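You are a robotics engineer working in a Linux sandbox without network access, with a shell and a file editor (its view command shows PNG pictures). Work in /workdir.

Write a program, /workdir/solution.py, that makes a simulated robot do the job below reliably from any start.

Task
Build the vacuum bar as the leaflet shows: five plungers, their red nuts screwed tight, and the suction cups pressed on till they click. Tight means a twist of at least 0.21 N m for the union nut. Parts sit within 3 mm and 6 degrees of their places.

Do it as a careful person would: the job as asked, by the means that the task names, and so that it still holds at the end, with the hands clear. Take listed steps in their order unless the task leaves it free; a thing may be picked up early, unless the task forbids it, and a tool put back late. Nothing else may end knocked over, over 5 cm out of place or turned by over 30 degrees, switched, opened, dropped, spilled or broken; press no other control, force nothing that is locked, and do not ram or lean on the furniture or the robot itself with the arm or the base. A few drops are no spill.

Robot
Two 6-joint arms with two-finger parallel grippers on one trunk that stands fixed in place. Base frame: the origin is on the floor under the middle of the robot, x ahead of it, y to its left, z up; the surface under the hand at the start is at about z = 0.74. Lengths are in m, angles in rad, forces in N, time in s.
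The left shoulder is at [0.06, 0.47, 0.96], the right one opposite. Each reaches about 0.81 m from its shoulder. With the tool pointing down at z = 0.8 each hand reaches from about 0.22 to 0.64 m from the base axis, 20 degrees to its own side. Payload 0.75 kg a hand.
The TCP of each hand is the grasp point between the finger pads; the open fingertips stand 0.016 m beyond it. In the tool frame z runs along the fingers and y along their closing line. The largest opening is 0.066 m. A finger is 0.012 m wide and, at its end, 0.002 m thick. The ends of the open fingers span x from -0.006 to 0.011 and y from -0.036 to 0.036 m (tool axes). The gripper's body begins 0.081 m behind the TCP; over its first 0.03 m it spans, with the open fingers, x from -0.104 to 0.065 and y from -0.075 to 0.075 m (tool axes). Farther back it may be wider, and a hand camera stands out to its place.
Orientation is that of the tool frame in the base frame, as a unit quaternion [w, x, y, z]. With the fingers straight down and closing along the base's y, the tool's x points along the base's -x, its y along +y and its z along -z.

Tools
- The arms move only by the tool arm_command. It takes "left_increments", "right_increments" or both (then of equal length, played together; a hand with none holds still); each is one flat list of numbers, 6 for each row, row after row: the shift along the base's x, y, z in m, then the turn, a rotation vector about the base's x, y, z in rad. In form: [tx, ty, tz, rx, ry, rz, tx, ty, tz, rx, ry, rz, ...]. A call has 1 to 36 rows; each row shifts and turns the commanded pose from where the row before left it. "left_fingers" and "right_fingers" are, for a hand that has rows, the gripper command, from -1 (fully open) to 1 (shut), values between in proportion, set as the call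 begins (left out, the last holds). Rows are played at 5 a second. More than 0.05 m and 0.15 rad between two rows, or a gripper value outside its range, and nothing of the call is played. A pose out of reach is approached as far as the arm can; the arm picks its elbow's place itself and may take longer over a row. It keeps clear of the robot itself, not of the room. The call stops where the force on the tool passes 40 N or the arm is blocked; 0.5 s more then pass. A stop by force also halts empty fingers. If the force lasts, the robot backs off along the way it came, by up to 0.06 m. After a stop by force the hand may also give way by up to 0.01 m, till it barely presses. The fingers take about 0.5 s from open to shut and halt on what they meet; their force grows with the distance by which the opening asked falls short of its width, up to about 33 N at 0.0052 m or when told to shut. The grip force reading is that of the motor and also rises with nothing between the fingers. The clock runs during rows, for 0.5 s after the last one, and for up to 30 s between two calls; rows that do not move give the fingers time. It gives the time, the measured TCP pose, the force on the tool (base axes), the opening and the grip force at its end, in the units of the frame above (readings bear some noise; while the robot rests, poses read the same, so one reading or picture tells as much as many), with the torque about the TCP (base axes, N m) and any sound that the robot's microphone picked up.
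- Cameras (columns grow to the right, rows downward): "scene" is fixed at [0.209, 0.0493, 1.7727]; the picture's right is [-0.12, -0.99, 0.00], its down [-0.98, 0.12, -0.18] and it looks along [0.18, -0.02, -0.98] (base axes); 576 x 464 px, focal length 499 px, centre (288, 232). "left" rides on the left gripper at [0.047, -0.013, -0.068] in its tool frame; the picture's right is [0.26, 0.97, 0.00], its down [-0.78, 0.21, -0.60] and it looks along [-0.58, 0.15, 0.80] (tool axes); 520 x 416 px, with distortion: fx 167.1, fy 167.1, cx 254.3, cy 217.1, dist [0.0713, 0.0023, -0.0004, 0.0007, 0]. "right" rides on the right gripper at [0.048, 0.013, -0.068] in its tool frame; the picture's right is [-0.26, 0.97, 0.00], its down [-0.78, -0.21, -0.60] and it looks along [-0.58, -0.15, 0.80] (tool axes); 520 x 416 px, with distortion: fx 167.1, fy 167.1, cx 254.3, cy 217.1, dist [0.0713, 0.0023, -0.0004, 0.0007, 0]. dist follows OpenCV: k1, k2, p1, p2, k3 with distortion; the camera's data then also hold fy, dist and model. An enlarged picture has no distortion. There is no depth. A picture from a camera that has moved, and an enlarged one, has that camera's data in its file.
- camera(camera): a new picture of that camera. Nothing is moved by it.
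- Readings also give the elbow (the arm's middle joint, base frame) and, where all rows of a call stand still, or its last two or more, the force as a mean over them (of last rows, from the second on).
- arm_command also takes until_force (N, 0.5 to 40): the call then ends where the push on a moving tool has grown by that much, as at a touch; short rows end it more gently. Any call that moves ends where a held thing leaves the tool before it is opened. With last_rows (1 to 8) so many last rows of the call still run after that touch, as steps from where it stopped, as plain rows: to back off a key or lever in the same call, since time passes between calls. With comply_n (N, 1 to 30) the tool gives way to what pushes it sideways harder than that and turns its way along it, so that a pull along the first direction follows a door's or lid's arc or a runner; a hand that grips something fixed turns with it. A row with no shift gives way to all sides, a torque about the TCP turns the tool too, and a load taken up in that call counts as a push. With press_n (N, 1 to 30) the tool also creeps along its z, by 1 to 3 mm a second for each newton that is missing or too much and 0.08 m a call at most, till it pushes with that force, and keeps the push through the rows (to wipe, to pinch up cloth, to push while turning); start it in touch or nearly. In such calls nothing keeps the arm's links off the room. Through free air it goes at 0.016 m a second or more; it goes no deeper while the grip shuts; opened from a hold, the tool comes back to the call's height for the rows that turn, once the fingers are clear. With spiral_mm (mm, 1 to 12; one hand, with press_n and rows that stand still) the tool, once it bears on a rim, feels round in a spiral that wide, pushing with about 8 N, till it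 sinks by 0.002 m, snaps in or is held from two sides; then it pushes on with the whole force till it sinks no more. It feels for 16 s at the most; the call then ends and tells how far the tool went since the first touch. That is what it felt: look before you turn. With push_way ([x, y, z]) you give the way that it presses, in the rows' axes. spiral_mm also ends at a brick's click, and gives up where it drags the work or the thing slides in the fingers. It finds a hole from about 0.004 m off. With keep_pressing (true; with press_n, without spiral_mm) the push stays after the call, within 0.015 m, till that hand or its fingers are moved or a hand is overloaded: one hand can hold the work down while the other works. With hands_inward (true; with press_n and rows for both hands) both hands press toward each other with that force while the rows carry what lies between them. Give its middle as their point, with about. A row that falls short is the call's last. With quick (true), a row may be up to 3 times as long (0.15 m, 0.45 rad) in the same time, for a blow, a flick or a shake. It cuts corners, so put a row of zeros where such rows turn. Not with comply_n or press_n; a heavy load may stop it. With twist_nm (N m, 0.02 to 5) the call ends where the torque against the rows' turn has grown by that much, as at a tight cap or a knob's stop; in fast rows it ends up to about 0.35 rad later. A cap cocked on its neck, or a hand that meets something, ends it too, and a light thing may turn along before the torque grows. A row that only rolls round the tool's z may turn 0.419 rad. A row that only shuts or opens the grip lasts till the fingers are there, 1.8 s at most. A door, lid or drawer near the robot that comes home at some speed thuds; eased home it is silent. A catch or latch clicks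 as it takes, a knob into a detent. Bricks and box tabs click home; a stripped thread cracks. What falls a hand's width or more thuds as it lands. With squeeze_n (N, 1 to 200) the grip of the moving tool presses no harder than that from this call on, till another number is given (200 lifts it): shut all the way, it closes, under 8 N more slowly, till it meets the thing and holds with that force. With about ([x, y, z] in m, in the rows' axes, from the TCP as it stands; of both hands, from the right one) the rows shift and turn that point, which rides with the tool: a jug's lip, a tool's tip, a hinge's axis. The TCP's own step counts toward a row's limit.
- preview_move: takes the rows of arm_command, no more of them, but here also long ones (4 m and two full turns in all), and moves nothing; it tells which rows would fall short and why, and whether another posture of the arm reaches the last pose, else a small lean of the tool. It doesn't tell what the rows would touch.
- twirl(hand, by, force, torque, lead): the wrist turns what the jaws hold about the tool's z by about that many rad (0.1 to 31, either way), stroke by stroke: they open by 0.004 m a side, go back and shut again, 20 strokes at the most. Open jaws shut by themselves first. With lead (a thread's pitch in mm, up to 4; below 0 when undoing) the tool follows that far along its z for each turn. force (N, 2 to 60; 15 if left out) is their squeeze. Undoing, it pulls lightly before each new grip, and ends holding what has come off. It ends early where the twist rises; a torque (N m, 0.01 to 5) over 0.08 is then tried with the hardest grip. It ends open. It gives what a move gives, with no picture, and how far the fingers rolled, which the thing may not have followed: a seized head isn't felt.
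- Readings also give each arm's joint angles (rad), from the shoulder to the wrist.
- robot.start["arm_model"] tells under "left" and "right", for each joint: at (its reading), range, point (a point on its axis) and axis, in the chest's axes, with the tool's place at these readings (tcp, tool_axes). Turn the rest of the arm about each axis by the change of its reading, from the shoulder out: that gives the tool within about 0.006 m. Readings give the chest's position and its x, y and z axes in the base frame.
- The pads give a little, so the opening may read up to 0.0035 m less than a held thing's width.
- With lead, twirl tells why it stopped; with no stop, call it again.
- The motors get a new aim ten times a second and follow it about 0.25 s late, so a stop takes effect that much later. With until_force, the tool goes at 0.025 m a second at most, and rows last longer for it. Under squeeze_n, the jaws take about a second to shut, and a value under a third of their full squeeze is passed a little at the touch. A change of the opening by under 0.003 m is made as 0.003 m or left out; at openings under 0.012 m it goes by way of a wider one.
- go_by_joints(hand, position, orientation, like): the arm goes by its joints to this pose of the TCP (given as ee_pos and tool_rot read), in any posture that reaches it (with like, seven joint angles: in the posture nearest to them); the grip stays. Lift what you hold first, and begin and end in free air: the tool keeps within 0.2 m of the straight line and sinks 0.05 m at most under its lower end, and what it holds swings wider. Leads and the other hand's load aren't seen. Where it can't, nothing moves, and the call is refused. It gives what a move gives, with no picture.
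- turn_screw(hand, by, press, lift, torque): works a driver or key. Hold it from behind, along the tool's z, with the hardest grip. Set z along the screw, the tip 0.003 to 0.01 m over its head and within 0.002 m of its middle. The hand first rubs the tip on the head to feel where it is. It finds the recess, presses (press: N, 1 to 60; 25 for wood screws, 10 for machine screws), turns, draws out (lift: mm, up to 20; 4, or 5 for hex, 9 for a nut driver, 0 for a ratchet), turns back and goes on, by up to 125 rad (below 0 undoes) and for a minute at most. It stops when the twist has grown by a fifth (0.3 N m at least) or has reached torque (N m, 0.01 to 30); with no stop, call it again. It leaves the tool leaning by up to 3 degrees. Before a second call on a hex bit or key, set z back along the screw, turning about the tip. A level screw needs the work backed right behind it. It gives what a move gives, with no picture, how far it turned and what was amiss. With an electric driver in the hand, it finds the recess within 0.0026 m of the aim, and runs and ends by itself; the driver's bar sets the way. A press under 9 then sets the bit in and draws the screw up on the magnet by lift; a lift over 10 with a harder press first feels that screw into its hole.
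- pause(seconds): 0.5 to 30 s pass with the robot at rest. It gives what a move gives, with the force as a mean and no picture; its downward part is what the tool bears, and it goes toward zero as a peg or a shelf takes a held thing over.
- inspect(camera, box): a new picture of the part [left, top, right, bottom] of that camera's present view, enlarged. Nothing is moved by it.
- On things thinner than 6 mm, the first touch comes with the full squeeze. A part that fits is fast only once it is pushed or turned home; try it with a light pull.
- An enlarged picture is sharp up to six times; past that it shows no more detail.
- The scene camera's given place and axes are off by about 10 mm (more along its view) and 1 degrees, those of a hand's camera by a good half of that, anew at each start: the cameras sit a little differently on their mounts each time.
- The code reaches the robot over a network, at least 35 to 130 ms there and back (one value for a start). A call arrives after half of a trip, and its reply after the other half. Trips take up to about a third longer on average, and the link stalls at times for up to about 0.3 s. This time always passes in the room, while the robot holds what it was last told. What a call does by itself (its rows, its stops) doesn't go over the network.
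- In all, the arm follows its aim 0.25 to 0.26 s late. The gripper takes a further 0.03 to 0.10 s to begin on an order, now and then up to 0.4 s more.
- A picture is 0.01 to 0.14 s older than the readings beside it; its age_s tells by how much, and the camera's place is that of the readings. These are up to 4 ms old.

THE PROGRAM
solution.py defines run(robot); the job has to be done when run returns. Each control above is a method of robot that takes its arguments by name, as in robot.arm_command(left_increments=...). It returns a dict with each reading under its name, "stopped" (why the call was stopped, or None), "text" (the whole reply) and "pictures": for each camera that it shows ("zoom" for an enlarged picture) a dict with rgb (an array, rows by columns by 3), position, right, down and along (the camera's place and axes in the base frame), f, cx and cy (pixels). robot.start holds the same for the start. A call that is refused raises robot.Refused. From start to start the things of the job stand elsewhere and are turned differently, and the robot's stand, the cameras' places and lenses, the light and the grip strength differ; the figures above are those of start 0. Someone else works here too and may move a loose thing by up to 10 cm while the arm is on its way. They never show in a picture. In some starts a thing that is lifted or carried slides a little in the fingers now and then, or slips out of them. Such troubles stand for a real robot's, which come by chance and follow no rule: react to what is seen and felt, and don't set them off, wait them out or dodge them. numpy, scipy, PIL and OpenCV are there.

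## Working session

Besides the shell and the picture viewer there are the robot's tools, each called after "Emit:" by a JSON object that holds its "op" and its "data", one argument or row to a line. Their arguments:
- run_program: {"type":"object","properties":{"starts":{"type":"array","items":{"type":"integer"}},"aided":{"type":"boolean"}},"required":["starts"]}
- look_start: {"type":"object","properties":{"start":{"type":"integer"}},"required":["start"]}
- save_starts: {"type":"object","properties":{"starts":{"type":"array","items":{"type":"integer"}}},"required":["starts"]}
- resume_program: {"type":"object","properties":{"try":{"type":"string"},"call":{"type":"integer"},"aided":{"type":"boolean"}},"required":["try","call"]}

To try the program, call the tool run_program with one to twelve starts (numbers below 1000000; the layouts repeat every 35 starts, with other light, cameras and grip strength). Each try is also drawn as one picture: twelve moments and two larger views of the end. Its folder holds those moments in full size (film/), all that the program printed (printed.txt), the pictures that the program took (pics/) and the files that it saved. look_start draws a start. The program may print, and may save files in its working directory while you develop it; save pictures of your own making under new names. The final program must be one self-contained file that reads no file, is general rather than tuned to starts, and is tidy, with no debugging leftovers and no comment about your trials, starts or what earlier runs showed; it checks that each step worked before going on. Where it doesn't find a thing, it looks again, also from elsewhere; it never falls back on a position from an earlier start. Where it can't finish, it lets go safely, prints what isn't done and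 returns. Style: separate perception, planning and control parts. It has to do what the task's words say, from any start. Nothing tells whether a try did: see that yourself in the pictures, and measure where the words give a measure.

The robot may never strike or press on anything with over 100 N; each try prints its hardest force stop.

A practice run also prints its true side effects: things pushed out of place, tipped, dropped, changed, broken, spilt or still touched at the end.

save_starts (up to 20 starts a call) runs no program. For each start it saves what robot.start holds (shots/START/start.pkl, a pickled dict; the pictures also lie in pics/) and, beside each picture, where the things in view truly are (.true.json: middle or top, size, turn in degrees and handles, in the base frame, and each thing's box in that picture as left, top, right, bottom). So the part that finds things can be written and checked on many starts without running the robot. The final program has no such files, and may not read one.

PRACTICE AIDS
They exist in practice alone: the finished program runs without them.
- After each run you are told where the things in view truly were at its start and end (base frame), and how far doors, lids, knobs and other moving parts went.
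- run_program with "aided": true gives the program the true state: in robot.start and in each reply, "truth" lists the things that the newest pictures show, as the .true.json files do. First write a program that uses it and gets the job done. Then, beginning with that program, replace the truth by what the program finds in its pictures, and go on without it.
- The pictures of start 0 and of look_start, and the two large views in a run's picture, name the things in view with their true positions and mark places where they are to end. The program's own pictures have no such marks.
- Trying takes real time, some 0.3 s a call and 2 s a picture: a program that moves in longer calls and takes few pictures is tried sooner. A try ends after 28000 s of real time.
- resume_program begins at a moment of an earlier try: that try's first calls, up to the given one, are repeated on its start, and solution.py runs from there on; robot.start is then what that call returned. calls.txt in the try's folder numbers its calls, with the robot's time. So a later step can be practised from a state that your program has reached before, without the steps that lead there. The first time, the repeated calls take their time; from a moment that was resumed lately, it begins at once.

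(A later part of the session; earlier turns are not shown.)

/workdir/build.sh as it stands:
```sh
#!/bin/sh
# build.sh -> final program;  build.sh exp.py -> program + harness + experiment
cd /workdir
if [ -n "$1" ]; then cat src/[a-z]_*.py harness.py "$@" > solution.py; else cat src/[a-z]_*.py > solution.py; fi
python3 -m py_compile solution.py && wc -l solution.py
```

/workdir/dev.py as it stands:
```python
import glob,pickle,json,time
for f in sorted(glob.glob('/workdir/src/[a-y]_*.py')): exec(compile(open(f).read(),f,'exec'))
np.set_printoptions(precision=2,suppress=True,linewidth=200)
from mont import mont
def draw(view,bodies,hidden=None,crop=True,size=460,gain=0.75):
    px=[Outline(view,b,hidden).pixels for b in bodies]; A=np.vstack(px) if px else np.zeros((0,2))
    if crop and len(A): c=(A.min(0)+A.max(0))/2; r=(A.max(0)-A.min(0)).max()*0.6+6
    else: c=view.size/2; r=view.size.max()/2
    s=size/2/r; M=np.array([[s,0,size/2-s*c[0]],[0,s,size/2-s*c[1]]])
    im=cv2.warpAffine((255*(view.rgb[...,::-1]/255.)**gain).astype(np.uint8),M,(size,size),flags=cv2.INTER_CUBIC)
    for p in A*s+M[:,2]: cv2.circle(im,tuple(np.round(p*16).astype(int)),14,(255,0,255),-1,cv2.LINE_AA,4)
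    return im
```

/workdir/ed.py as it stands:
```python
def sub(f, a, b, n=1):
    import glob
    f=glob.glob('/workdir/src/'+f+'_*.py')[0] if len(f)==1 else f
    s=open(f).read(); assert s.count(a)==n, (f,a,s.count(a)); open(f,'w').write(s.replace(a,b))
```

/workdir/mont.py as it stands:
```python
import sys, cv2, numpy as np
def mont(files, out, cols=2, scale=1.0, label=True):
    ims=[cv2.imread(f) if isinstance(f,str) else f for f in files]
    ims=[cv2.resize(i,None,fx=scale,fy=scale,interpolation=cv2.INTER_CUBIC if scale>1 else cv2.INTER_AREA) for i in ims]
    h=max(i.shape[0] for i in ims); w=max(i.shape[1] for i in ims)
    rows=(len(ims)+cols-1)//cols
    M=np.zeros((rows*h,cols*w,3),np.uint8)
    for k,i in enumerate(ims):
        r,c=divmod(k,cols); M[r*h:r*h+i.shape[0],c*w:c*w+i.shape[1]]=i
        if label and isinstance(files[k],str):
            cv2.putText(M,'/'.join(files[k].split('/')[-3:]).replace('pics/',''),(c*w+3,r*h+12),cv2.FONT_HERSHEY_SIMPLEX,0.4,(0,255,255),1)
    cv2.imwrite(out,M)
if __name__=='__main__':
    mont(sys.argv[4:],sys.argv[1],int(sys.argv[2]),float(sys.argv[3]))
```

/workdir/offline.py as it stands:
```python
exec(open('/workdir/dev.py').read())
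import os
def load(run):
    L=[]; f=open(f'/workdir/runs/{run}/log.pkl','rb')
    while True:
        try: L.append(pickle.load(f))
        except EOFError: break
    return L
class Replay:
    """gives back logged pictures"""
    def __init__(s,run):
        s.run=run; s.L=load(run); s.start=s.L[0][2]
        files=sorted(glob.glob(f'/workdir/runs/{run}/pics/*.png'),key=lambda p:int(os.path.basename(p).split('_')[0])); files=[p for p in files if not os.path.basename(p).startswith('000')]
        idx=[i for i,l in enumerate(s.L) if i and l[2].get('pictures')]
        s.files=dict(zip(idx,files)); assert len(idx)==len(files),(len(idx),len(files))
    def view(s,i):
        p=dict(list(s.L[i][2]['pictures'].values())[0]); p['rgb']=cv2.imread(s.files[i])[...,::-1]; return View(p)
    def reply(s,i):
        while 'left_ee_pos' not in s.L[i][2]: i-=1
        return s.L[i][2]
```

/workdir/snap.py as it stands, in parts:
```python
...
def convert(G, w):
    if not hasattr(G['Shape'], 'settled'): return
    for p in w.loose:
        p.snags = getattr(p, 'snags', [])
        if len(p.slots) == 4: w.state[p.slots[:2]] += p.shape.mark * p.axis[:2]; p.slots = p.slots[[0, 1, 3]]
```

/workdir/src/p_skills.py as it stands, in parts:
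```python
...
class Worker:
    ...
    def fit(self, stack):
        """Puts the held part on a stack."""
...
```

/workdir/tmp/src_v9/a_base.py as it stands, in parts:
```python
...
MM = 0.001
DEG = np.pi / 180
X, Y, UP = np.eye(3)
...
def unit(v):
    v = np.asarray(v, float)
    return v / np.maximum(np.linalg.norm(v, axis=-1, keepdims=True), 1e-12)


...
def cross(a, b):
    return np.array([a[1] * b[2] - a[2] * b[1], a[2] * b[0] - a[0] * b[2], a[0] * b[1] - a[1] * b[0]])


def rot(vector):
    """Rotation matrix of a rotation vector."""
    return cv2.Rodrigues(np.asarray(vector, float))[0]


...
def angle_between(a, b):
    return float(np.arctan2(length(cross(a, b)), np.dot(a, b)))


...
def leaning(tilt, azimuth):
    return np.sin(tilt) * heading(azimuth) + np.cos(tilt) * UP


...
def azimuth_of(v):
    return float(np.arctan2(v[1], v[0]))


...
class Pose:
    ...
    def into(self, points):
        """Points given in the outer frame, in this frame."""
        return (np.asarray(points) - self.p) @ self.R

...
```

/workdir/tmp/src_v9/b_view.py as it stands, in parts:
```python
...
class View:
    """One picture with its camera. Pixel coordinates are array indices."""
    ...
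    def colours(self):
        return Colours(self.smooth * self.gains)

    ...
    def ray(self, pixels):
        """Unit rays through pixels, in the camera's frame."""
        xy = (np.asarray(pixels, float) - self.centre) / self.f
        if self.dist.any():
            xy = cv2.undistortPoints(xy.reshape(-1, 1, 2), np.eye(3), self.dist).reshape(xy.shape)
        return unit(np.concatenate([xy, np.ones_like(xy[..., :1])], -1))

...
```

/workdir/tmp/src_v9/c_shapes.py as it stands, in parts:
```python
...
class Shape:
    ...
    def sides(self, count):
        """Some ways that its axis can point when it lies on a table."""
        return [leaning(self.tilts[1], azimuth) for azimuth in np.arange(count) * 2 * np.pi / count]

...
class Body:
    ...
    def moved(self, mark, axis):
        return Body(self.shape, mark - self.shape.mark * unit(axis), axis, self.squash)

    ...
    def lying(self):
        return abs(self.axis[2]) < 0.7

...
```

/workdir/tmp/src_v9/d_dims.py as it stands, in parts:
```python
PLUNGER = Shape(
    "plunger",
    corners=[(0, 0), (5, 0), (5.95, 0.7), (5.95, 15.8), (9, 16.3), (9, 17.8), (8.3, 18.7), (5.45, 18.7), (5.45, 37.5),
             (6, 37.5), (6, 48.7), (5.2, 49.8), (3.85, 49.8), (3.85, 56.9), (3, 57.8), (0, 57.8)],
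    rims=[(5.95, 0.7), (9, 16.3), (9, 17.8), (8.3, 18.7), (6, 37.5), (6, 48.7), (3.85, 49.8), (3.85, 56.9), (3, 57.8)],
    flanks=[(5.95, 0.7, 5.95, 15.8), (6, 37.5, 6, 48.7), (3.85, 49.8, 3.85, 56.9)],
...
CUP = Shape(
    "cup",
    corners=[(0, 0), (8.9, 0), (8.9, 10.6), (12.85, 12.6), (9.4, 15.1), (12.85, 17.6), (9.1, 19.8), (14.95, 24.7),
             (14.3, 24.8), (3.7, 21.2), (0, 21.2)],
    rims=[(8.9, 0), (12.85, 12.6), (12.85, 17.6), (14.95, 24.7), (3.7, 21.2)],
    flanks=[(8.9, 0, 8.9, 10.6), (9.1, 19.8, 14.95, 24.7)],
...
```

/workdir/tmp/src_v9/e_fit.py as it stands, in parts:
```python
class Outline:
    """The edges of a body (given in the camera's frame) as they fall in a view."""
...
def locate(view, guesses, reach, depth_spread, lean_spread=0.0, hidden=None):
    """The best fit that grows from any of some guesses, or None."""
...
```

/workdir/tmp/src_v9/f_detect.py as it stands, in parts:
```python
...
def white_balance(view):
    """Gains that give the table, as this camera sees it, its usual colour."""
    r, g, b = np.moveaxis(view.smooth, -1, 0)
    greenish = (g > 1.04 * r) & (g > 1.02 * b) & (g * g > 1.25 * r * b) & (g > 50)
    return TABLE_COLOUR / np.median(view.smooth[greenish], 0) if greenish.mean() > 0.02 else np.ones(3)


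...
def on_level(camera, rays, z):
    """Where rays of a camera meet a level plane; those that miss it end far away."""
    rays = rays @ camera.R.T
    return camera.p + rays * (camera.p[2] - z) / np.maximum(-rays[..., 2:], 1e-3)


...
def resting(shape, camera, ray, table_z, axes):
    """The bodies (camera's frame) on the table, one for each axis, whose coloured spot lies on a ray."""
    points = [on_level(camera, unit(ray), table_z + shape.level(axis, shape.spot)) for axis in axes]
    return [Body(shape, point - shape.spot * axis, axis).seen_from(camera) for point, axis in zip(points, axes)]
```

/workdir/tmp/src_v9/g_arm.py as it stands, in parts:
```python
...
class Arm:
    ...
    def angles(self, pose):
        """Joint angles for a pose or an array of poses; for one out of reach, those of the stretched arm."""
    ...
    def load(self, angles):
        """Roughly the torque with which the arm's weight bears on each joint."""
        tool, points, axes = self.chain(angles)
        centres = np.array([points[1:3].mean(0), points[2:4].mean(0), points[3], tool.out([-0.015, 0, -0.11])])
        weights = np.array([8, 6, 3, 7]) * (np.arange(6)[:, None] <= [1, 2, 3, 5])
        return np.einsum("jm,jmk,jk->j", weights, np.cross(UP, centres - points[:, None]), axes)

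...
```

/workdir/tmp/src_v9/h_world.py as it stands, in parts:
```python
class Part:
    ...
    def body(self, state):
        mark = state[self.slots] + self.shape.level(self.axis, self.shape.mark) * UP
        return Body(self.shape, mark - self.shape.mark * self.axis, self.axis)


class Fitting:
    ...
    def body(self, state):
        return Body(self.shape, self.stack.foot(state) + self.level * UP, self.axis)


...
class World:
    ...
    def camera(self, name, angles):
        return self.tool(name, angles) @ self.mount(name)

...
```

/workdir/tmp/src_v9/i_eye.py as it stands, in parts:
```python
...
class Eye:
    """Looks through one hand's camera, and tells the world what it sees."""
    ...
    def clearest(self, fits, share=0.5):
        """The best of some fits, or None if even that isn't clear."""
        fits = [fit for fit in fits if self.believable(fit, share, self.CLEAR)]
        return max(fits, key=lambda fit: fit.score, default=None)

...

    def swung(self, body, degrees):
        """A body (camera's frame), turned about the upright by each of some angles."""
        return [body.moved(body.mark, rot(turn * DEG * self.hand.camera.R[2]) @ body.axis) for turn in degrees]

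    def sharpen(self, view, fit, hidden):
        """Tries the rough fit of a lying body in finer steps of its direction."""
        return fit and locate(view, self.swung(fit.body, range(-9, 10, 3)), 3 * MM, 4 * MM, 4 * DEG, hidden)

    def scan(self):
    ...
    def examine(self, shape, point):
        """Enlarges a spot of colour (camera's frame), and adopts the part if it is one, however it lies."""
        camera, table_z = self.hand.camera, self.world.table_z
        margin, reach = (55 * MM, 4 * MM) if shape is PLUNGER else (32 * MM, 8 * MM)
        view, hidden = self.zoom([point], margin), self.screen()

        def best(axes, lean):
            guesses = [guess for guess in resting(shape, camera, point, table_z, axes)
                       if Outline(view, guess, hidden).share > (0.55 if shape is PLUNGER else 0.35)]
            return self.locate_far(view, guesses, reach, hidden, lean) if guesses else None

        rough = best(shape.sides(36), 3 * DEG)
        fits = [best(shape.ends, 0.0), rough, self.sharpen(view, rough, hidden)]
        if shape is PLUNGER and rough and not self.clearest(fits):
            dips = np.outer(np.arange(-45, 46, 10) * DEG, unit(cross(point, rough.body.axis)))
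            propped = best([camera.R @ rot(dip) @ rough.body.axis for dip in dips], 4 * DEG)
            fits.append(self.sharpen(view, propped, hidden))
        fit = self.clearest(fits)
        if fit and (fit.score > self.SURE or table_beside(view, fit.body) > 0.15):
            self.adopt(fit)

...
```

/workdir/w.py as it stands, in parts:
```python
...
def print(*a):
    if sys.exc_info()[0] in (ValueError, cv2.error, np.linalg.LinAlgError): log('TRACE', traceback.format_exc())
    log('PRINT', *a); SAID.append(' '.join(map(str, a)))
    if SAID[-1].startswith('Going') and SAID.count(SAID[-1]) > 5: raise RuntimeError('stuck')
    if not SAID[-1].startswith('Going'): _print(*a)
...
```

```bash
cd /workdir; cat > tmp/t60.py <<'EOF'
exec(open('/workdir/dev.py').read())
from PIL import Image
P='/workdir/runs/025_start31/pics/'
def pic(n):
    f=glob.glob(P+'%s_*.png'%n)[0]; d=json.load(open(f[:-4]+'.json')); d['rgb']=np.array(Image.open(f).convert('RGB')); return d
gains=white_balance(View(pic('000_right'[:3]) if False else pic(903)))
ims=[]
for n in (905,909,916,920,923,931,934):
    v=View(pic(n),gains); cam=v.read_pose
    m=v.colours.blue; ys,xs=np.nonzero(m); ray=v.ray(np.array([xs.mean(),ys.mean()]))
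    def best(axes,lean):
        t=time.time()
        g=[x for x in resting(CUP,cam,ray,.74,axes) if Outline(v,x).share>.35]
        f=locate(v,g,8*MM,8*MM,lean) if g else None
        return f,time.time()-t
    out=[]
    for name,axes,lean in (('ends',CUP.ends,3*DEG),('sides',CUP.sides(36),4*DEG),
        ('odd',[leaning(t*DEG,a*DEG) for t in (50,110,135) for a in range(0,360,20)],7*DEG),
        ('odd2',[leaning(t*DEG,a*DEG) for t in (45,60,110,125,140) for a in range(0,360,15)],5*DEG)):
        f,t=best(axes,lean)
        if f:
            a=cam.R@f.body.axis
            out.append('%s %.2f/%.2f tilt %.0f az %.0f (%.1fs)'%(name,f.score,f.share,angle_between(a,UP)/DEG,azimuth_of(a)/DEG,t))
            if name=='odd': ims.append(draw(v,[f.body],size=300))
    print(n,' | '.join(out))
cv2.imwrite('/workdir/tmp/m.png',np.hstack(ims[:5]))
EOF
./py tmp/t60.py
```

```text
905 ends 0.16/1.00 tilt 1 az -171 (0.1s) | sides 0.17/1.00 tilt 79 az -70 (1.0s) | odd 0.26/1.00 tilt 131 az 141 (1.4s) | odd2 0.52/1.00 tilt 123 az 138 (3.1s)
909 ends 0.18/1.00 tilt 178 az -154 (0.1s) | sides 0.18/1.00 tilt 78 az -50 (1.0s) | odd 0.45/1.00 tilt 135 az 140 (1.4s) | odd2 0.56/1.00 tilt 125 az 139 (3.0s)
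916 ends 0.19/1.00 tilt 177 az -16 (0.1s) | sides 0.23/1.00 tilt 82 az 141 (0.9s) | odd 0.36/1.00 tilt 111 az 140 (1.2s) | odd2 0.71/1.00 tilt 121 az 138 (2.6s)
920 ends 0.18/1.00 tilt 180 az -115 (0.1s) | sides 0.21/1.00 tilt 82 az 151 (0.9s) | odd 0.31/1.00 tilt 110 az 139 (1.4s) | odd2 0.78/1.00 tilt 121 az 138 (2.9s)
923 ends 0.20/1.00 tilt 177 az -106 (0.1s) | sides 0.27/1.00 tilt 78 az 120 (0.9s) | odd 0.72/1.00 tilt 120 az 138 (1.3s) | odd2 0.80/1.00 tilt 120 az 138 (2.7s)
931 ends 0.21/0.64 tilt 178 az -12 (0.1s) | sides 0.15/0.73 tilt 82 az -149 (1.0s) | odd 0.27/0.63 tilt 109 az 141 (1.5s) | odd2 0.67/0.56 tilt 120 az 138 (3.3s)
934 ends 0.22/0.67 tilt 179 az 40 (0.1s) | sides 0.20/0.74 tilt 79 az -62 (1.0s) | odd 0.24/0.65 tilt 110 az 141 (1.5s) | odd2 0.26/0.65 tilt 125 az 134 (3.1s)
```

```bash
cd /workdir; grep -n "def table_beside" -A12 src/*.py; grep -n "def leaning" -A5 src/*.py; grep -n "def axes_of" -A8 src/*.py; sed -n 60,117p src/f_detect.py
```

```text
src/f_detect.py:73:def table_beside(view, body):
src/f_detect.py-74-    """The share of the points just outside a body (camera's frame) at which the table shows."""
src/f_detect.py-75-    shape = body.shape
src/f_detect.py-76-    around = (shape.radius + 4 * MM) * circle(8)[:, :2] @ across(unit(body.mark))
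src/f_detect.py-77-    points = np.vstack([body.point(height) + around for height in (0, shape.height / 2, shape.height)])
src/f_detect.py-78-    return share_in(view, Pose(np.zeros(3), np.eye(3)), view.colours.table, points)
src/f_detect.py-79-
src/f_detect.py-80-
src/f_detect.py-81-def find_leads(view, camera, table_z):
src/f_detect.py-82-    """Where there seem to be parts on the table: (shape, a point in it)."""
src/f_detect.py-83-    colours, ring = view.colours, circle(16) * 32 * MM
src/f_detect.py-84-    brass = colours.brass_specks(view.f * 18 * MM / (camera.p[2] - table_z))
src/f_detect.py-85-    leads = []
src/a_base.py:76:def leaning(tilt, azimuth):
src/a_base.py-77-    return np.sin(tilt) * heading(azimuth) + np.cos(tilt) * UP
src/a_base.py-78-
src/a_base.py-79-
src/a_base.py-80-def circle(count):
src/a_base.py-81-    return np.array([heading(turn) for turn in np.arange(count) * 2 * np.pi / count])
src/a_base.py:94:def axes_of(first, second):
src/a_base.py-95-    """Right-handed axes: one along first, one as near to second as can be."""
src/a_base.py-96-    third = unit(cross(first, second))
src/a_base.py-97-    return np.c_[first, cross(third, first), third]
src/a_base.py-98-
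src/a_base.py-99-
src/a_base.py-100-def about_y(angle):
src/a_base.py-101-    c, s, zero = np.cos(angle), np.sin(angle), 0 * angle
src/a_base.py-102-    return np.moveaxis(np.array([[c, zero, s], [zero, zero + 1, zero], [-s, zero, c]]), (0, 1), (-2, -1))
        if narrowest < max(sides) * distance < widest and distance < 0.6:
            found.append(point)
    return found


def share_in(view, camera, mask, points):
    """The share of some points (on the last axis but one) that fall on a mask."""
    seen = camera.into(points)
    pixels = view.project(seen)
    columns, rows = np.moveaxis(np.clip(np.round(pixels), 0, view.size - 1).astype(int), -1, 0)
    return np.mean(mask[rows, columns] & view.contains(pixels, 0) & (seen[..., 2] > 0.01), -1)


def table_beside(view, body):
    """The share of the points just outside a body (camera's frame) at which the table shows."""
    shape = body.shape
    around = (shape.radius + 4 * MM) * circle(8)[:, :2] @ across(unit(body.mark))
    points = np.vstack([body.point(height) + around for height in (0, shape.height / 2, shape.height)])
    return share_in(view, Pose(np.zeros(3), np.eye(3)), view.colours.table, points)


def find_leads(view, camera, table_z):
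    """Where there seem to be parts on the table: (shape, a point in it)."""
    colours, ring = view.colours, circle(16) * 32 * MM
    brass = colours.brass_specks(view.f * 18 * MM / (camera.p[2] - table_z))
    leads = []
    for shape, mask, widths in ((NUT, colours.red, (20, 62)), (CUP, colours.blue, (20, 68)), (PLUNGER, brass, (4, 16))):
        for point in spots(view, camera, mask, table_z + shape.spot, *np.multiply(widths, MM)):
            if share_in(view, camera, colours.table, point * [1, 1, 0] + table_z * UP + ring) > 0.2:
                leads.append((shape, point))
    return leads


def find_bar(view, camera, levels):
    """Finds the bar roughly, by its orange feet and grey top, on a table at any of some levels.

    Returns (x, y, yaw, level), or None if it doesn't show.
    """
    colours = view.colours
    tabs = (BAR_TABS[:, None] + np.array([[0, 0, 0], [9, 0, 0], [-9, 0, 0], [0, 7, 0], [0, -7, 0]]) * MM)
    top = np.array([[x, y, BAR_TOP / MM] for x in range(-170, 171, 17) for y in (-14, 14)]) * MM
    yaws = np.arange(0, 360, 1.0) * DEG
    turns = np.array([about_z(yaw) for yaw in yaws])
    best = 0.8, None
    oranges = [spot for level in levels for spot in spots(view, camera, colours.orange, level + 8 * MM, 0.015, 0.045)]
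    for spot, tab in itertools.product(oranges, BAR_TABS[:2]):
        middles = spot - turns @ tab
        feet, band = (np.einsum("nij,pj->npi", turns, points.reshape(-1, 3)) + middles[:, None]
                      for points in (tabs, top))
        score = (share_in(view, camera, colours.orange, feet) + share_in(view, camera, colours.grey, band)
                 - 3 * share_in(view, camera, colours.table, band))
        score = np.convolve(np.r_[score[-1], score, score[0]], [0.25, 0.5, 0.25], "valid")
        if score.max() > best[0]:
            x, y, level = middles[score.argmax()]
            best = score.max(), np.array([x, y, yaws[score.argmax()] % np.pi, level])
    return best[1]
```

```bash
cd /workdir; cat > tmp/e62.py <<'EOF'
from ed import sub
sub('i', '''    def swung(self, body, degrees):
        """A body (camera's frame), turned about the upright by each of some angles."""
        return [body.moved(body.mark, rot(turn * DEG * self.hand.camera.R[2]) @ body.axis) for turn in degrees]

    def sharpen(self, view, fit, hidden):
        """Tries the rough fit of a lying body in finer steps of its direction."""
        return fit and locate(view, self.swung(fit.body, range(-9, 10, 3)), 3 * MM, 4 * MM, 4 * DEG, hidden)
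''', '''    def swung(self, body, turns, dips=(0,)):
        """A body (camera's frame) with its axis dipped, and turned about the upright, by each of some degrees."""
        up = self.hand.camera.R[2]
        return [body.moved(body.mark, rot(turn * DEG * up) @ rot(dip * DEG * unit(cross(up, body.axis))) @ body.axis)
                for turn in turns for dip in dips]

    def sharpen(self, view, fit, hidden, dips=(0,)):
        """Tries the rough fit of a lying body in finer steps of its direction."""
        return fit and locate(view, self.swung(fit.body, range(-9, 10, 3), dips), 3 * MM, 4 * MM, 4 * DEG, hidden)

    def slants(self, rough):
        """Some axes of a part that is propped on something or perched on its rim, given a rough fit of it as lying."""
        if rough.shape is not PLUNGER:
            return [leaning(tilt * DEG, turn * DEG) for tilt in range(40, 141, 20) for turn in range(0, 360, 20)]
        hinge = unit(cross(rough.mark, rough.axis))
        return [self.hand.camera.R @ rot(dip * DEG * hinge) @ rough.axis for dip in range(-45, 46, 10)]
''')
sub('i', '''        if shape is PLUNGER and rough and not self.clearest(fits):
            dips = np.outer(np.arange(-45, 46, 10) * DEG, unit(cross(point, rough.body.axis)))
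            propped = best([camera.R @ rot(dip) @ rough.body.axis for dip in dips], 4 * DEG)
            fits.append(self.sharpen(view, propped, hidden))
''', '''        if rough and not self.clearest(fits):
            fits.append(self.sharpen(view, best(self.slants(rough.body), 4 * DEG), hidden, dips=range(-10, 11, 5)))
''')
sub('c', 'return abs(self.axis[2]) < 0.7', 'return abs(self.axis[2]) <= 0.8')
EOF
./py tmp/e62.py; cat > tmp/t61.py <<'EOF'
exec(open('/workdir/dev.py').read())
from PIL import Image
import types
P='/workdir/runs/025_start31/pics/'
def pic(n):
    f=glob.glob(P+'%s_*.png'%n)[0]; d=json.load(open(f[:-4]+'.json')); d['rgb']=np.array(Image.open(f).convert('RGB')); return d
gains=white_balance(View(pic(903)))
for n in (905,909,916,920,923,931,934):
    v=View(pic(n),gains); cam=v.read_pose
    m=v.colours.blue; ys,xs=np.nonzero(m); ray=v.ray(np.array([xs.mean(),ys.mean()]))
    e=Eye.__new__(Eye); e.hand=types.SimpleNamespace(camera=cam,name='right',angles=None); e.world=types.SimpleNamespace(table_z=.74,tilt_spread=lambda *a:1.5*DEG)
    e.zoom=lambda *a:v; e.screen=lambda *a:None
    e.adopt=lambda f:print('  adopt %.2f tilt %.0f az %.0f'%(f.score,angle_between(cam.R@f.body.axis,UP)/DEG,azimuth_of(cam.R@f.body.axis)/DEG))
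    t=time.time(); print(n); e.examine(CUP,cam.into(on_level(cam,ray,.755))); print('  %.1f s'%(time.time()-t))
EOF
./py tmp/t61.py
```

```text
905
  adopt 0.62 tilt 120 az 138
  4.5 s
909
  adopt 0.71 tilt 120 az 138
  4.3 s
916
  adopt 0.72 tilt 120 az 138
  3.9 s
920
  adopt 0.78 tilt 121 az 138
  4.3 s
923
  adopt 0.81 tilt 120 az 138
  4.0 s
931
  adopt 0.68 tilt 120 az 138
  4.6 s
934
  adopt 0.61 tilt 121 az 137
  4.8 s
```

```bash
cd /workdir; ./build.sh w.py
```

```text
2684 solution.py
```

Emit:
{"op": "run_program", "data": {
  "starts": [31,22,27,20],
  "aided": true
}}

```text
start 31: the program ran to its end; ended at 1020 s after 711 calls; force stops 0; side effects: none; picture: runs/026_start31/film.png
truly, at the start (base frame, m): vacuum bar middle [0.462, 0.015, 0.773], turned -89.0 degrees; spring plunger middle [0.383, 0.308, 0.769], turned -174.0 degrees; spring plunger middle [0.696, 0.248, 0.769], turned -40.0 degrees; spring plunger middle [0.544, 0.082, 0.769], turned 45.0 degrees; spring plunger middle [0.575, 0.343, 0.769], turned 108.0 degrees; spring plunger middle [0.541, 0.157, 0.769], turned 86.0 degrees; union nut middle [0.292, 0.043, 0.747], turned 98.0 degrees; suction cup middle [0.457, -0.36, 0.752], turned -57.0 degrees; union nut middle [0.624, 0.028, 0.747], turned -174.0 degrees; suction cup middle [0.485, -0.3, 0.752], turned -121.0 degrees; union nut middle [0.309, 0.127, 0.747], turned -27.0 degrees; suction cup middle [0.335, -0.16, 0.752], turned -150.0 degrees; union nut middle [0.381, 0.076, 0.747], turned -3.0 degrees; suction cup middle [0.62, -0.271, 0.752], turned 66.0 degrees; union nut middle [0.34, 0.011, 0.747], turned 89.0 degrees; suction cup middle [0.485, -0.206, 0.752], turned -90.0 degrees
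truly, at the end (base frame, m): vacuum bar middle [0.461, 0.016, 0.773], turned -90.0 degrees; spring plunger middle [0.46, 0.086, 0.819], turned 159.0 degrees; spring plunger middle [0.461, -0.124, 0.819], turned -98.0 degrees; spring plunger middle [0.46, 0.155, 0.819], turned 82.0 degrees; union nut middle [0.461, -0.054, 0.807], turned 14.0 degrees; suction cup middle [0.461, -0.124, 0.852], turned -38.0 degrees; union nut middle [0.461, 0.016, 0.807], turned -136.0 degrees; suction cup middle [0.461, -0.054, 0.853], turned -91.0 degrees; union nut middle [0.46, 0.156, 0.807], turned -18.0 degrees; suction cup middle [0.461, 0.155, 0.853], turned -84.0 degrees; union nut middle [0.461, 0.086, 0.807], turned 34.0 degrees; suction cup middle [0.46, 0.086, 0.852], turned 135.0 degrees; union nut middle [0.461, -0.124, 0.807], turned 54.0 degrees; suction cup middle [0.461, 0.016, 0.853], turned -109.0 degrees; plunger holder middle [0.468, 0.253, 0.748], turned -90.0 degrees
The nut on socket 2 is tight; the twist read up to 0.43 N m.
The nut on socket 1 is tight; the twist read up to 0.47 N m.
The nut on socket 5 is tight; the twist read up to 0.48 N m.
The nut on socket 4 is tight; the twist read up to 0.48 N m.
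The nut on socket 3 is tight; the twist read up to 0.44 N m.
Done: all plungers are in, their nuts tight and their cups on.
6 mishaps

start 22: the program ran to its end; ended at 1330 s after 885 calls; force stops 0; side effects: none; picture: runs/026_start22/film.png
truly, at the start (base frame, m): vacuum bar middle [0.53, 0.084, 0.773], turned -88.0 degrees; spring plunger middle [0.734, 0.304, 0.769], turned -174.0 degrees; spring plunger middle [0.514, 0.302, 0.769], turned -131.0 degrees; spring plunger middle [0.373, 0.137, 0.769], turned 134.0 degrees; spring plunger middle [0.394, 0.417, 0.769], turned 86.0 degrees; spring plunger middle [0.421, 0.102, 0.769], turned -9.0 degrees; union nut middle [0.711, 0.24, 0.747], turned 178.0 degrees; suction cup middle [0.405, 0.003, 0.752], turned -134.0 degrees; union nut middle [0.43, -0.063, 0.747], turned -5.0 degrees; suction cup middle [0.553, -0.146, 0.752], turned -164.0 degrees; union nut middle [0.366, -0.222, 0.747], turned -3.0 degrees; suction cup middle [0.566, -0.206, 0.752], turned -169.0 degrees; union nut middle [0.622, 0.16, 0.747], turned -81.0 degrees; suction cup middle [0.347, -0.038, 0.752], turned 64.0 degrees; union nut middle [0.455, -0.136, 0.747], turned 34.0 degrees; suction cup middle [0.479, -0.246, 0.752], turned 47.0 degrees
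truly, at the end (base frame, m): vacuum bar middle [0.527, 0.085, 0.773], turned -88.0 degrees; spring plunger middle [0.529, 0.015, 0.819], turned 144.0 degrees; spring plunger middle [0.525, 0.154, 0.819], turned 143.0 degrees; spring plunger middle [0.523, 0.224, 0.819], turned 75.0 degrees; spring plunger middle [0.531, -0.055, 0.819], turned -31.0 degrees; union nut middle [0.527, 0.085, 0.807], turned 109.0 degrees; suction cup middle [0.525, 0.155, 0.853], turned -119.0 degrees; union nut middle [0.525, 0.155, 0.807], turned -12.0 degrees; suction cup middle [0.529, 0.015, 0.853], turned 168.0 degrees; union nut middle [0.531, -0.055, 0.807], turned 62.0 degrees; suction cup middle [0.532, -0.055, 0.853], turned -151.0 degrees; union nut middle [0.523, 0.225, 0.807], turned -97.0 degrees; suction cup middle [0.528, 0.085, 0.853], turned 93.0 degrees; union nut middle [0.529, 0.015, 0.807], turned 57.0 degrees; suction cup middle [0.523, 0.224, 0.853], turned 77.0 degrees; plunger holder middle [0.518, 0.353, 0.748], turned -90.0 degrees
The nut on socket 2 is tight; the twist read up to 0.35 N m.
The nut on socket 1 is tight; the twist read up to 0.25 N m.
The nut on socket 4 is tight; the twist read up to 0.41 N m.
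The nut on socket 3 is tight; the twist read up to 0.38 N m.
The nut on socket 5 is tight; the twist read up to 0.38 N m.
Done: all plungers are in, their nuts tight and their cups on.
6 mishaps

start 27: the program ran to its end; ended at 1524 s after 1070 calls; force stops 0; side effects: none; picture: runs/026_start27/film.png
truly, at the start (base frame, m): vacuum bar middle [0.527, 0.042, 0.773], turned -91.0 degrees; spring plunger middle [0.682, 0.339, 0.769], turned 99.0 degrees; spring plunger middle [0.659, 0.055, 0.769], turned -108.0 degrees; spring plunger middle [0.351, 0.11, 0.769], turned -52.0 degrees; spring plunger middle [0.424, 0.004, 0.769], turned -130.0 degrees; spring plunger middle [0.692, 0.27, 0.769], turned -119.0 degrees; union nut middle [0.357, 0.202, 0.747], turned 8.0 degrees; suction cup middle [0.476, -0.291, 0.752], turned 6.0 degrees; union nut middle [0.415, -0.059, 0.747], turned 1.0 degrees; suction cup middle [0.354, -0.044, 0.752], turned -16.0 degrees; union nut middle [0.344, 0.264, 0.747], turned -35.0 degrees; suction cup middle [0.619, -0.084, 0.752], turned -54.0 degrees; union nut middle [0.543, -0.205, 0.747], turned 144.0 degrees; suction cup middle [0.72, -0.274, 0.752], turned -69.0 degrees; union nut middle [0.408, 0.079, 0.747], turned -35.0 degrees; suction cup middle [0.356, -0.195, 0.752], turned 44.0 degrees
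truly, at the end (base frame, m): vacuum bar middle [0.526, 0.044, 0.773], turned -91.0 degrees; spring plunger middle [0.524, -0.025, 0.819], turned -141.0 degrees; spring plunger middle [0.528, 0.184, 0.819], turned -26.0 degrees; spring plunger middle [0.522, -0.096, 0.819], turned -146.0 degrees; spring plunger middle [0.526, 0.044, 0.819], turned -151.0 degrees; union nut middle [0.527, 0.114, 0.807], turned -73.0 degrees; suction cup middle [0.524, -0.025, 0.852], turned -24.0 degrees; union nut middle [0.526, 0.044, 0.807], turned -22.0 degrees; suction cup middle [0.528, 0.184, 0.852], turned 4.0 degrees; union nut middle [0.529, 0.184, 0.807], turned -51.0 degrees; suction cup middle [0.527, 0.114, 0.853], turned -134.0 degrees; union nut middle [0.523, -0.096, 0.807], turned 115.0 degrees; suction cup middle [0.526, 0.044, 0.853], turned -28.0 degrees; union nut middle [0.524, -0.026, 0.807], turned -71.0 degrees; suction cup middle [0.522, -0.096, 0.853], turned -7.0 degrees; plunger holder middle [0.518, 0.303, 0.748], turned -90.0 degrees
The nut on socket 2 is tight; the twist read up to 0.32 N m.
The nut on socket 3 is tight; the twist read up to 0.22 N m.
The nut on socket 1 is tight; the twist read up to 0.40 N m.
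The nut on socket 4 is tight; the twist read up to 0.34 N m.
The nut on socket 5 is tight; the twist read up to 0.46 N m.
Done: all plungers are in, their nuts tight and their cups on.
7 mishaps

start 20: the program ran to its end; ended at 1046 s after 749 calls; force stops 0; side effects: none; picture: runs/026_start20/film.png
truly, at the start (base frame, m): vacuum bar middle [0.429, 0.026, 0.773], turned -90.0 degrees; spring plunger middle [0.572, 0.223, 0.769], turned 97.0 degrees; spring plunger middle [0.579, 0.051, 0.769], turned -36.0 degrees; spring plunger middle [0.285, 0.004, 0.769], turned -37.0 degrees; spring plunger middle [0.523, -0.03, 0.769], turned -149.0 degrees; spring plunger middle [0.516, 0.009, 0.769], turned -87.0 degrees; union nut middle [0.522, 0.314, 0.747], turned -138.0 degrees; suction cup middle [0.554, -0.33, 0.752], turned -101.0 degrees; union nut middle [0.239, -0.005, 0.747], turned 5.0 degrees; suction cup middle [0.579, -0.197, 0.752], turned 28.0 degrees; union nut middle [0.481, -0.197, 0.747], turned -114.0 degrees; suction cup middle [0.513, -0.089, 0.752], turned 62.0 degrees; union nut middle [0.312, 0.083, 0.747], turned 153.0 degrees; suction cup middle [0.287, -0.291, 0.752], turned -136.0 degrees; union nut middle [0.294, -0.129, 0.747], turned -109.0 degrees; suction cup middle [0.434, -0.306, 0.752], turned -49.0 degrees
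truly, at the end (base frame, m): vacuum bar middle [0.426, 0.026, 0.773], turned -90.0 degrees; spring plunger middle [0.425, 0.166, 0.819], turned 82.0 degrees; spring plunger middle [0.427, -0.113, 0.819], turned -52.0 degrees; spring plunger middle [0.426, 0.026, 0.819], turned -154.0 degrees; spring plunger middle [0.425, 0.096, 0.819], turned -93.0 degrees; union nut middle [0.425, 0.166, 0.807], turned -116.0 degrees; suction cup middle [0.426, 0.026, 0.852], turned -29.0 degrees; union nut middle [0.426, 0.096, 0.807], turned -75.0 degrees; suction cup middle [0.425, 0.096, 0.852], turned 98.0 degrees; union nut middle [0.426, -0.044, 0.807], turned -95.0 degrees; suction cup middle [0.426, -0.044, 0.852], turned 37.0 degrees; union nut middle [0.426, 0.026, 0.807], turned 151.0 degrees; suction cup middle [0.425, 0.166, 0.852], turned -61.0 degrees; union nut middle [0.426, -0.114, 0.807], turned -132.0 degrees; suction cup middle [0.427, -0.113, 0.853], turned -39.0 degrees; plunger holder middle [0.418, 0.253, 0.748], turned -90.0 degrees
The nut on socket 3 is tight; the twist read up to 0.42 N m.
The nut on socket 2 is tight; the twist read up to 0.59 N m.
The nut on socket 1 is tight; the twist read up to 0.57 N m.
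The nut on socket 5 is tight; the twist read up to 0.44 N m.
The nut on socket 4 is tight; the twist read up to 0.45 N m.
Done: all plungers are in, their nuts tight and their cups on.
6 mishaps
```

```bash
cd /workdir; grep -h "PRINT Going" runs/026_*/out.txt; timeout 550 python3 an_nut2.py 026_start22 026_start27 026_start31 026_start20 2>&1 | cut -c1-170
```

```text
[826] PRINT Going on after: a nut isn't where it was
026_start22
   1 l lean 24 past 19.0 moved [-3.  1.] -2,0 | -0.15 0.27 0.35 0.21
   0 r lean 24 past 17.0 moved [ 1. -2.]  | -0.06 0.09 0.25 0.14
   3 l lean 0 past 17.0 moved [-1.  1.]  | 0.23 0.31 0.36 0.41
   2 l lean 20 past 20.0 moved [-1.  0.]  | -0.01 0.27 0.38 0.26
   4 l lean 0 past 17.0 moved [0. 1.] -2,1 -2,0 3,0 | 0.08 0.12 0.38 0.31
026_start27
   1 r lean 24 past 36.0 moved [-3. -2.]  | 0.18 0.29 0.32 0.23
   2 l lean 20 past 18.0 moved [-1.  4.]  | 0.05 0.22
   0 r lean 15 past 33.0 moved [ 5. -1.] 3,-1 2,0 | 0.20 0.31 0.40 0.35
   3 l lean 5 past 16.0 moved [-1.  0.]  | 0.21 0.34 0.30 0.21
   4 l lean 0 past 20.0 moved [3. 1.] 2,0 2,0 | 0.04 0.12 0.41 0.46
026_start31
   1 r lean 0 past 32.0 moved [-2. -1.]  | 0.20 0.28 0.38 0.43
   0 r lean 0 past 17.0 moved [-1. -1.] -2,0 2,0 -2,0 | 0.02 0.05 0.38 0.47
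   4 l lean 0 past 16.0 moved [0. 2.] -3,0 -2,0 5,2 | 0.19 0.23 0.32 0.48
   3 l lean 0 past 34.0 moved [-1.  2.] -2,0 -2,1 5,0 -2,1 | 0.21 0.32 0.36 0.48
   2 l lean 15 past 21.0 moved [ 1. -1.]  | 0.34 0.44 0.40 0.30
026_start20
   2 l lean 0 past 16.0 moved [-1.  1.]  | 0.21 0.27 0.36 0.42
   1 r lean 0 past 22.0 moved [-1. -3.] -3,-1 2,-1 | 0.02 0.08 0.48 0.59
   0 r lean 0 past 19.0 moved [ 2. -1.] -4,-1 7,-1 | 0.20 0.32 0.35 0.57
   4 l lean 0 past 17.0 moved [-2.  1.] -3,0 3,1 | 0.11 0.13 0.44 0.39
   3 l lean 0 past 28.0 moved [-1.  3.] 1,2 | 0.15 0.23 0.32 0.45
```

```bash
cd /workdir; for r in 22 27; do grep -n -B16 "stroke -> True" runs/026_start$r/out.txt | grep -v "sight" | sed -E 's/^[0-9]+-//; s/p \[[^]]*\] //; s/ +/ /g' | cut -c1-120 | awk '/stroke\(/{buf=""} {buf=buf"\n"$0} /stroke -> True/{print buf; buf=""}' | cut -c1-110; done | head -150
```

```text
[354] l.stroke(Fit(nut,1,11.7),1.396,False)
[355] . l t510 n1 e [-0.1 1.4 0.1] az 85 F [-2.5 0.6 -0.9] T -0.15 gap 28.3 
[356] . l t511 n2 e [0.3 -0.2 -0.7] az 78 F [9.9 -15.9 -3.1] T 0.27 gap 28.1 
[357] . l t512 n2 e [1.0 0.1 0.0] az 71 F [8.8 -14.6 -3.1] T 0.35 gap 28.3 
[358] . l t513 n2 e [1.6 1.1 -0.7] az 64 F [14.0 -16.8 -4.6] T 0.21 gap 29.2 
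455:[358] stroke -> True 

[476] r.stroke(Fit(nut,0,11.5),2.094,False)
[477] . r t704 n1 e [-0.3 -1.2 -0.7] az -170 F [-11.6 -7.9 -1.4] T -0.06 gap 29.2 
[478] . r t705 n2 e [1.5 0.5 1.0] az -178 F [13.7 8.5 -2.9] T 0.00 gap 29.2 
[479] . r t706 n2 e [0.1 1.8 -1.3] az 174 F [11.1 6.5 -2.3] T -0.01 gap 29.0 
[480] . r t707 n2 e [1.6 0.8 0.7] az 165 F [11.6 8.3 -2.4] T -0.06 gap 28.1 
[481] . r t708 n2 e [0.8 -0.4 0.6] az 158 F [7.9 4.8 -0.7] T 0.09 gap 28.1 
[482] . r t709 n2 e [-0.2 0.8 -0.8] az 151 F [8.6 5.0 -2.1] T 0.25 gap 28.3 
[483] . r t710 n2 e [1.8 0.5 0.2] az 144 F [9.3 7.3 -2.6] T 0.14 gap 29.0 
619:[483] stroke -> True 

[543] l.stroke(Fit(nut,3,12.9),5.76,True)
[544] . l t808 n1 e [0.0 0.0 0.0] az -140 F [-13.1 8.2 -4.3] T -0.02 gap 28.1 
[545] . l t810 n3 az 156 F [-2.1 0.9 -5.6] T 0.04 gap 28.1 twist_nm=0.4
[546] . l t810 n1 az 139 F [4.9 -4.5 -1.9] T 0.07 gap 28.1 
[547] . l t811 n1 az 123 F [-0.5 -0.4 -3.5] T 0.23 gap 28.1 
[548] . l t812 n1 az 120 F [-4.7 1.9 -5.2] T 0.31 gap 27.9 
[549] . l t813 n1 az 116 F [-10.5 7.2 -6.5] T 0.36 gap 27.9 
[550] . l t814 n1 az 113 F [-9.7 5.6 -5.7] T 0.41 gap 27.9 
712:[550] stroke -> True 

[643] l.stroke(Fit(nut,2,11.9),2.443,False)
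[644] . l t972 n1 e [0.7 -0.2 1.2] az 120 F [-1.1 -2.3 -0.2] T 0.01 gap 28.6 
[645] . l t975 n11 e [0.5 1.6 -1.3] az 46 F [4.4 -6.2 -9.5] T -0.10 gap 28.1 
[646] . l t976 n2 e [0.0 -0.8 0.1] az 38 F [-12.7 8.1 2.6] T 0.04 gap 28.1 
[647] . l t978 n2 e [-0.1 0.1 -0.1] az 30 F [-11.1 6.2 1.4] T -0.01 gap 28.1 
[648] . l t979 n2 e [0.4 0.3 0.4] az 23 F [-14.6 8.3 1.7] T 0.27 gap 28.1 
[649] . l t980 n2 e [-0.4 -0.8 -0.9] az 16 F [-14.8 8.0 1.1] T 0.38 gap 28.3 
[650] . l t981 n2 e [1.3 -0.4 0.6] az 10 F [-14.3 7.7 0.2] T 0.26 gap 29.2 
846:[650] stroke -> True 

[707] l.stroke(Fit(nut,4,12.8),5.847,True)
[708] . l t1070 n1 e [0.2 0.0 0.0] az -131 F [-2.1 1.0 -0.4] T -0.03 gap 28.8 
[709] . l t1071 n3 az -179 F [3.8 -3.2 0.2] T 0.02 gap 28.6 twist_nm=0.4
[710] . l t1072 n1 az 164 F [4.6 -1.5 1.0] T 0.08 gap 28.6 
[711] . l t1073 n1 az 147 F [3.1 -2.5 -0.5] T 0.12 gap 28.6 
[712] . l t1074 n1 az 131 F [2.1 -1.8 -1.2] T 0.38 gap 28.8 
[713] . l t1075 n1 az 127 F [1.5 -1.7 -1.0] T 0.31 gap 29.2 
936:[713] stroke -> True 

[360] r.stroke(Fit(nut,1,11.5),1.484,False)
[361] . r t509 n1 e [0.4 0.2 -0.1] az 175 F [8.7 5.1 -0.7] T 0.05 gap 28.9 
[362] . r t510 n2 e [-0.2 0.3 -0.4] az 167 F [11.6 8.4 -2.2] T 0.05 gap 28.9 
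[363] . r t511 n2 e [1.5 1.3 -0.0] az 158 F [12.5 10.5 -3.9] T -0.11 gap 28.5 
[364] . r t512 n2 e [1.1 -0.5 0.6] az 150 F [10.5 7.9 -2.2] T 0.06 gap 27.7 
[365] . r t513 n2 e [-0.0 -0.3 -0.5] az 142 F [10.8 9.4 -3.5] T 0.06 gap 27.7 
[366] . r t514 n2 e [1.0 0.5 0.9] az 135 F [9.3 8.8 -5.0] T 0.18 gap 27.7 
[367] . r t515 n2 e [-0.2 -0.5 -0.1] az 128 F [-9.9 -12.1 -0.7] T 0.29 gap 28.1 
[368] . r t516 n2 e [0.9 0.8 -0.0] az 121 F [-10.3 -12.1 -0.1] T 0.32 gap 28.1 
[369] . r t517 n2 e [1.4 -0.8 0.1] az 114 F [-8.6 -9.5 -0.3] T 0.23 gap 28.9 
464:[369] stroke -> True 

[606] l.stroke(Fit(nut,2,11.3),1.658,False)
[607] . l t821 n1 e [0.1 0.7 0.2] az 95 F [-1.2 0.8 -7.3] T 0.05 gap 28.5 
[608] . l t822 n2 e [1.5 0.9 0.3] az 89 F [9.3 -15.2 -3.0] T 0.22 gap 29.3 
761:[608] stroke -> True 

--
[708] . r t997 n1 e [0.3 0.0 0.0] az -155 F [2.1 3.1 0.1] T -0.05 gap 28.5 
[709] . r t998 n2 e [-0.1 -0.3 0.1] az -163 F [13.6 9.1 -0.2] T 0.07 gap 28.1 
[710] . r t999 n2 e [-0.4 0.1 -0.3] az -171 F [8.8 6.8 -4.2] T -0.01 gap 28.1 
[711] . r t1000 n2 e [-0.2 -0.6 0.1] az -180 F [11.3 7.6 -0.7] T -0.08 gap 28.1 
[712] . r t1001 n2 e [0.0 1.2 -0.3] az 172 F [12.6 10.5 -3.2] T -0.00 gap 28.1 
[713] . r t1002 n2 e [0.0 -0.3 0.3] az 164 F [10.3 8.0 -2.2] T 0.03 gap 28.1 
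[714] . r t1003 n2 e [0.4 -0.5 0.3] az 156 F [9.4 8.2 -2.7] T 0.01 gap 28.1 
[715] . r t1004 n2 e [-0.6 0.8 -0.2] az 148 F [8.5 8.1 -5.4] T -0.01 gap 28.1 
[716] . r t1005 n2 e [0.2 -1.1 0.2] az 140 F [10.0 8.5 -2.4] T -0.05 gap 28.1 
[717] . r t1006 n2 e [0.4 1.1 -0.1] az 131 F [10.8 9.8 -2.5] T -0.04 gap 28.1 
[718] . r t1007 n2 e [-0.3 -0.6 0.1] az 123 F [-10.0 -8.2 0.8] T -0.06 gap 28.1 
[719] . r t1008 n2 e [-0.0 1.0 -0.6] az 115 F [-9.8 -8.6 0.4] T -0.01 gap 28.1 
[720] . r t1009 n2 e [0.5 0.0 1.0] az 107 F [-12.3 -10.2 1.5] T 0.20 gap 28.1 
[721] . r t1010 n2 e [-0.4 0.1 -0.4] az 101 F [-10.5 -9.8 0.4] T 0.31 gap 28.1 
[722] . r t1011 n2 e [-0.3 -1.0 -0.4] az 95 F [-9.9 -10.6 -0.2] T 0.40 gap 28.1 
[723] . r t1012 n2 e [0.5 0.9 0.9] az 89 F [-13.9 -12.4 1.8] T 0.35 gap 28.9 
908:[723] stroke -> True 

[810] l.stroke(Fit(nut,3,11.8),3.054,False)
[811] . l t1172 n1 e [-0.1 -0.0 -0.6] az 140 F [5.5 -6.0 -0.4] T -0.01 gap 28.5 
[812] . l t1172 n2 e [-0.3 -0.2 -0.7] az 133 F [13.9 -12.2 0.4] T 0.07 gap 28.5 
[813] . l t1174 n2 e [0.6 -0.5 1.1] az 126 F [10.6 -9.3 0.8] T 0.21 gap 28.5 
[814] . l t1175 n2 e [-0.4 0.3 -1.0] az 119 F [8.1 -7.1 -0.2] T 0.34 gap 28.5 
[815] . l t1176 n2 e [0.8 0.9 -0.0] az 113 F [11.1 -9.8 -0.4] T 0.30 gap 28.9 
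[816] . l t1177 n2 e [1.1 1.9 0.3] az 106 F [8.5 -8.3 0.1] T 0.21 gap 29.3 
1034:[816] stroke -> True 

[886] l.stroke(Fit(nut,4,11.5),5.76,True)
[887] . l t1278 n1 e [0.0 -1.1 0.0] az -135 F [-10.5 6.8 -2.7] T 0.02 gap 28.1 
[888] . l t1279 n3 az 161 F [-1.0 3.3 -5.3] T 0.06 gap 27.7 twist_nm=0.4
[889] . l t1280 n1 az 144 F [-3.2 3.0 -6.9] T 0.04 gap 27.7 
[890] . l t1281 n1 az 127 F [-1.2 2.1 -5.4] T 0.12 gap 27.7 
[891] . l t1282 n1 az 112 F [-7.0 4.8 -4.8] T 0.41 gap 27.7 
[892] . l t1282 n1 az 109 F [-6.9 3.7 -3.6] T 0.46 gap 28.1 
1141:[892] stroke -> True 
```

```bash
cd /workdir; rm -f runs/026_*/state_*.pkl; P=runs/025_start20; python3 mont.py tmp/m.png 4 0.6 $P/film/0[4-9]*.png $P/film/1*.png; ls $P/pics | grep png | awk -F_ '$1>=560' | tr '\n' ' '
```

```text
562_zoom.png 566_right.png 567_zoom.png 568_zoom.png 570_zoom.png 575_zoom.png 577_zoom.png 579_zoom.png 581_zoom.png 585_zoom.png 591_zoom.png 594_zoom.png 597_right.png 598_zoom.png 600_zoom.png 605_zoom.png 607_zoom.png 609_zoom.png 611_zoom.png 614_zoom.png 619_zoom.png 622_zoom.png 625_right.png 626_zoom.png 628_zoom.png 633_zoom.png 635_zoom.png 637_zoom.png 639_zoom.png 642_zoom.png 646_zoom.png 648_zoom.png 651_zoom.png 655_right.png 656_zoom.png 657_zoom.png 659_zoom.png 664_zoom.png 666_zoom.png 668_zoom.png 670_zoom.png 673_zoom.png 678_zoom.png 680_zoom.png 682_zoom.png 685_zoom.png 687_right.png 688_zoom.png 689_zoom.png 690_zoom.png 691_zoom.png 693_right.png 694_zoom.png 695_zoom.png 698_right.png 699_zoom.png 700_zoom.png 701_zoom.png 703_right.png 704_zoom.png 705_zoom.png 706_zoom.png 708_right.png 709_zoom.png 710_zoom.png 713_zoom.png 718_zoom.png 720_zoom.png 723_zoom.png 727_right.png 728_zoom.png 729_zoom.png 731_zoom.png 737_zoom.png 739_zoom.png 744_zoom.png 747_left.png 748_zoom.png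 749_zoom.png 751_zoom.png 756_zoom.png 758_zoom.png 761_zoom.png 763_zoom.png 766_zoom.png 770_zoom.png 772_zoom.png 775_zoom.png 
```

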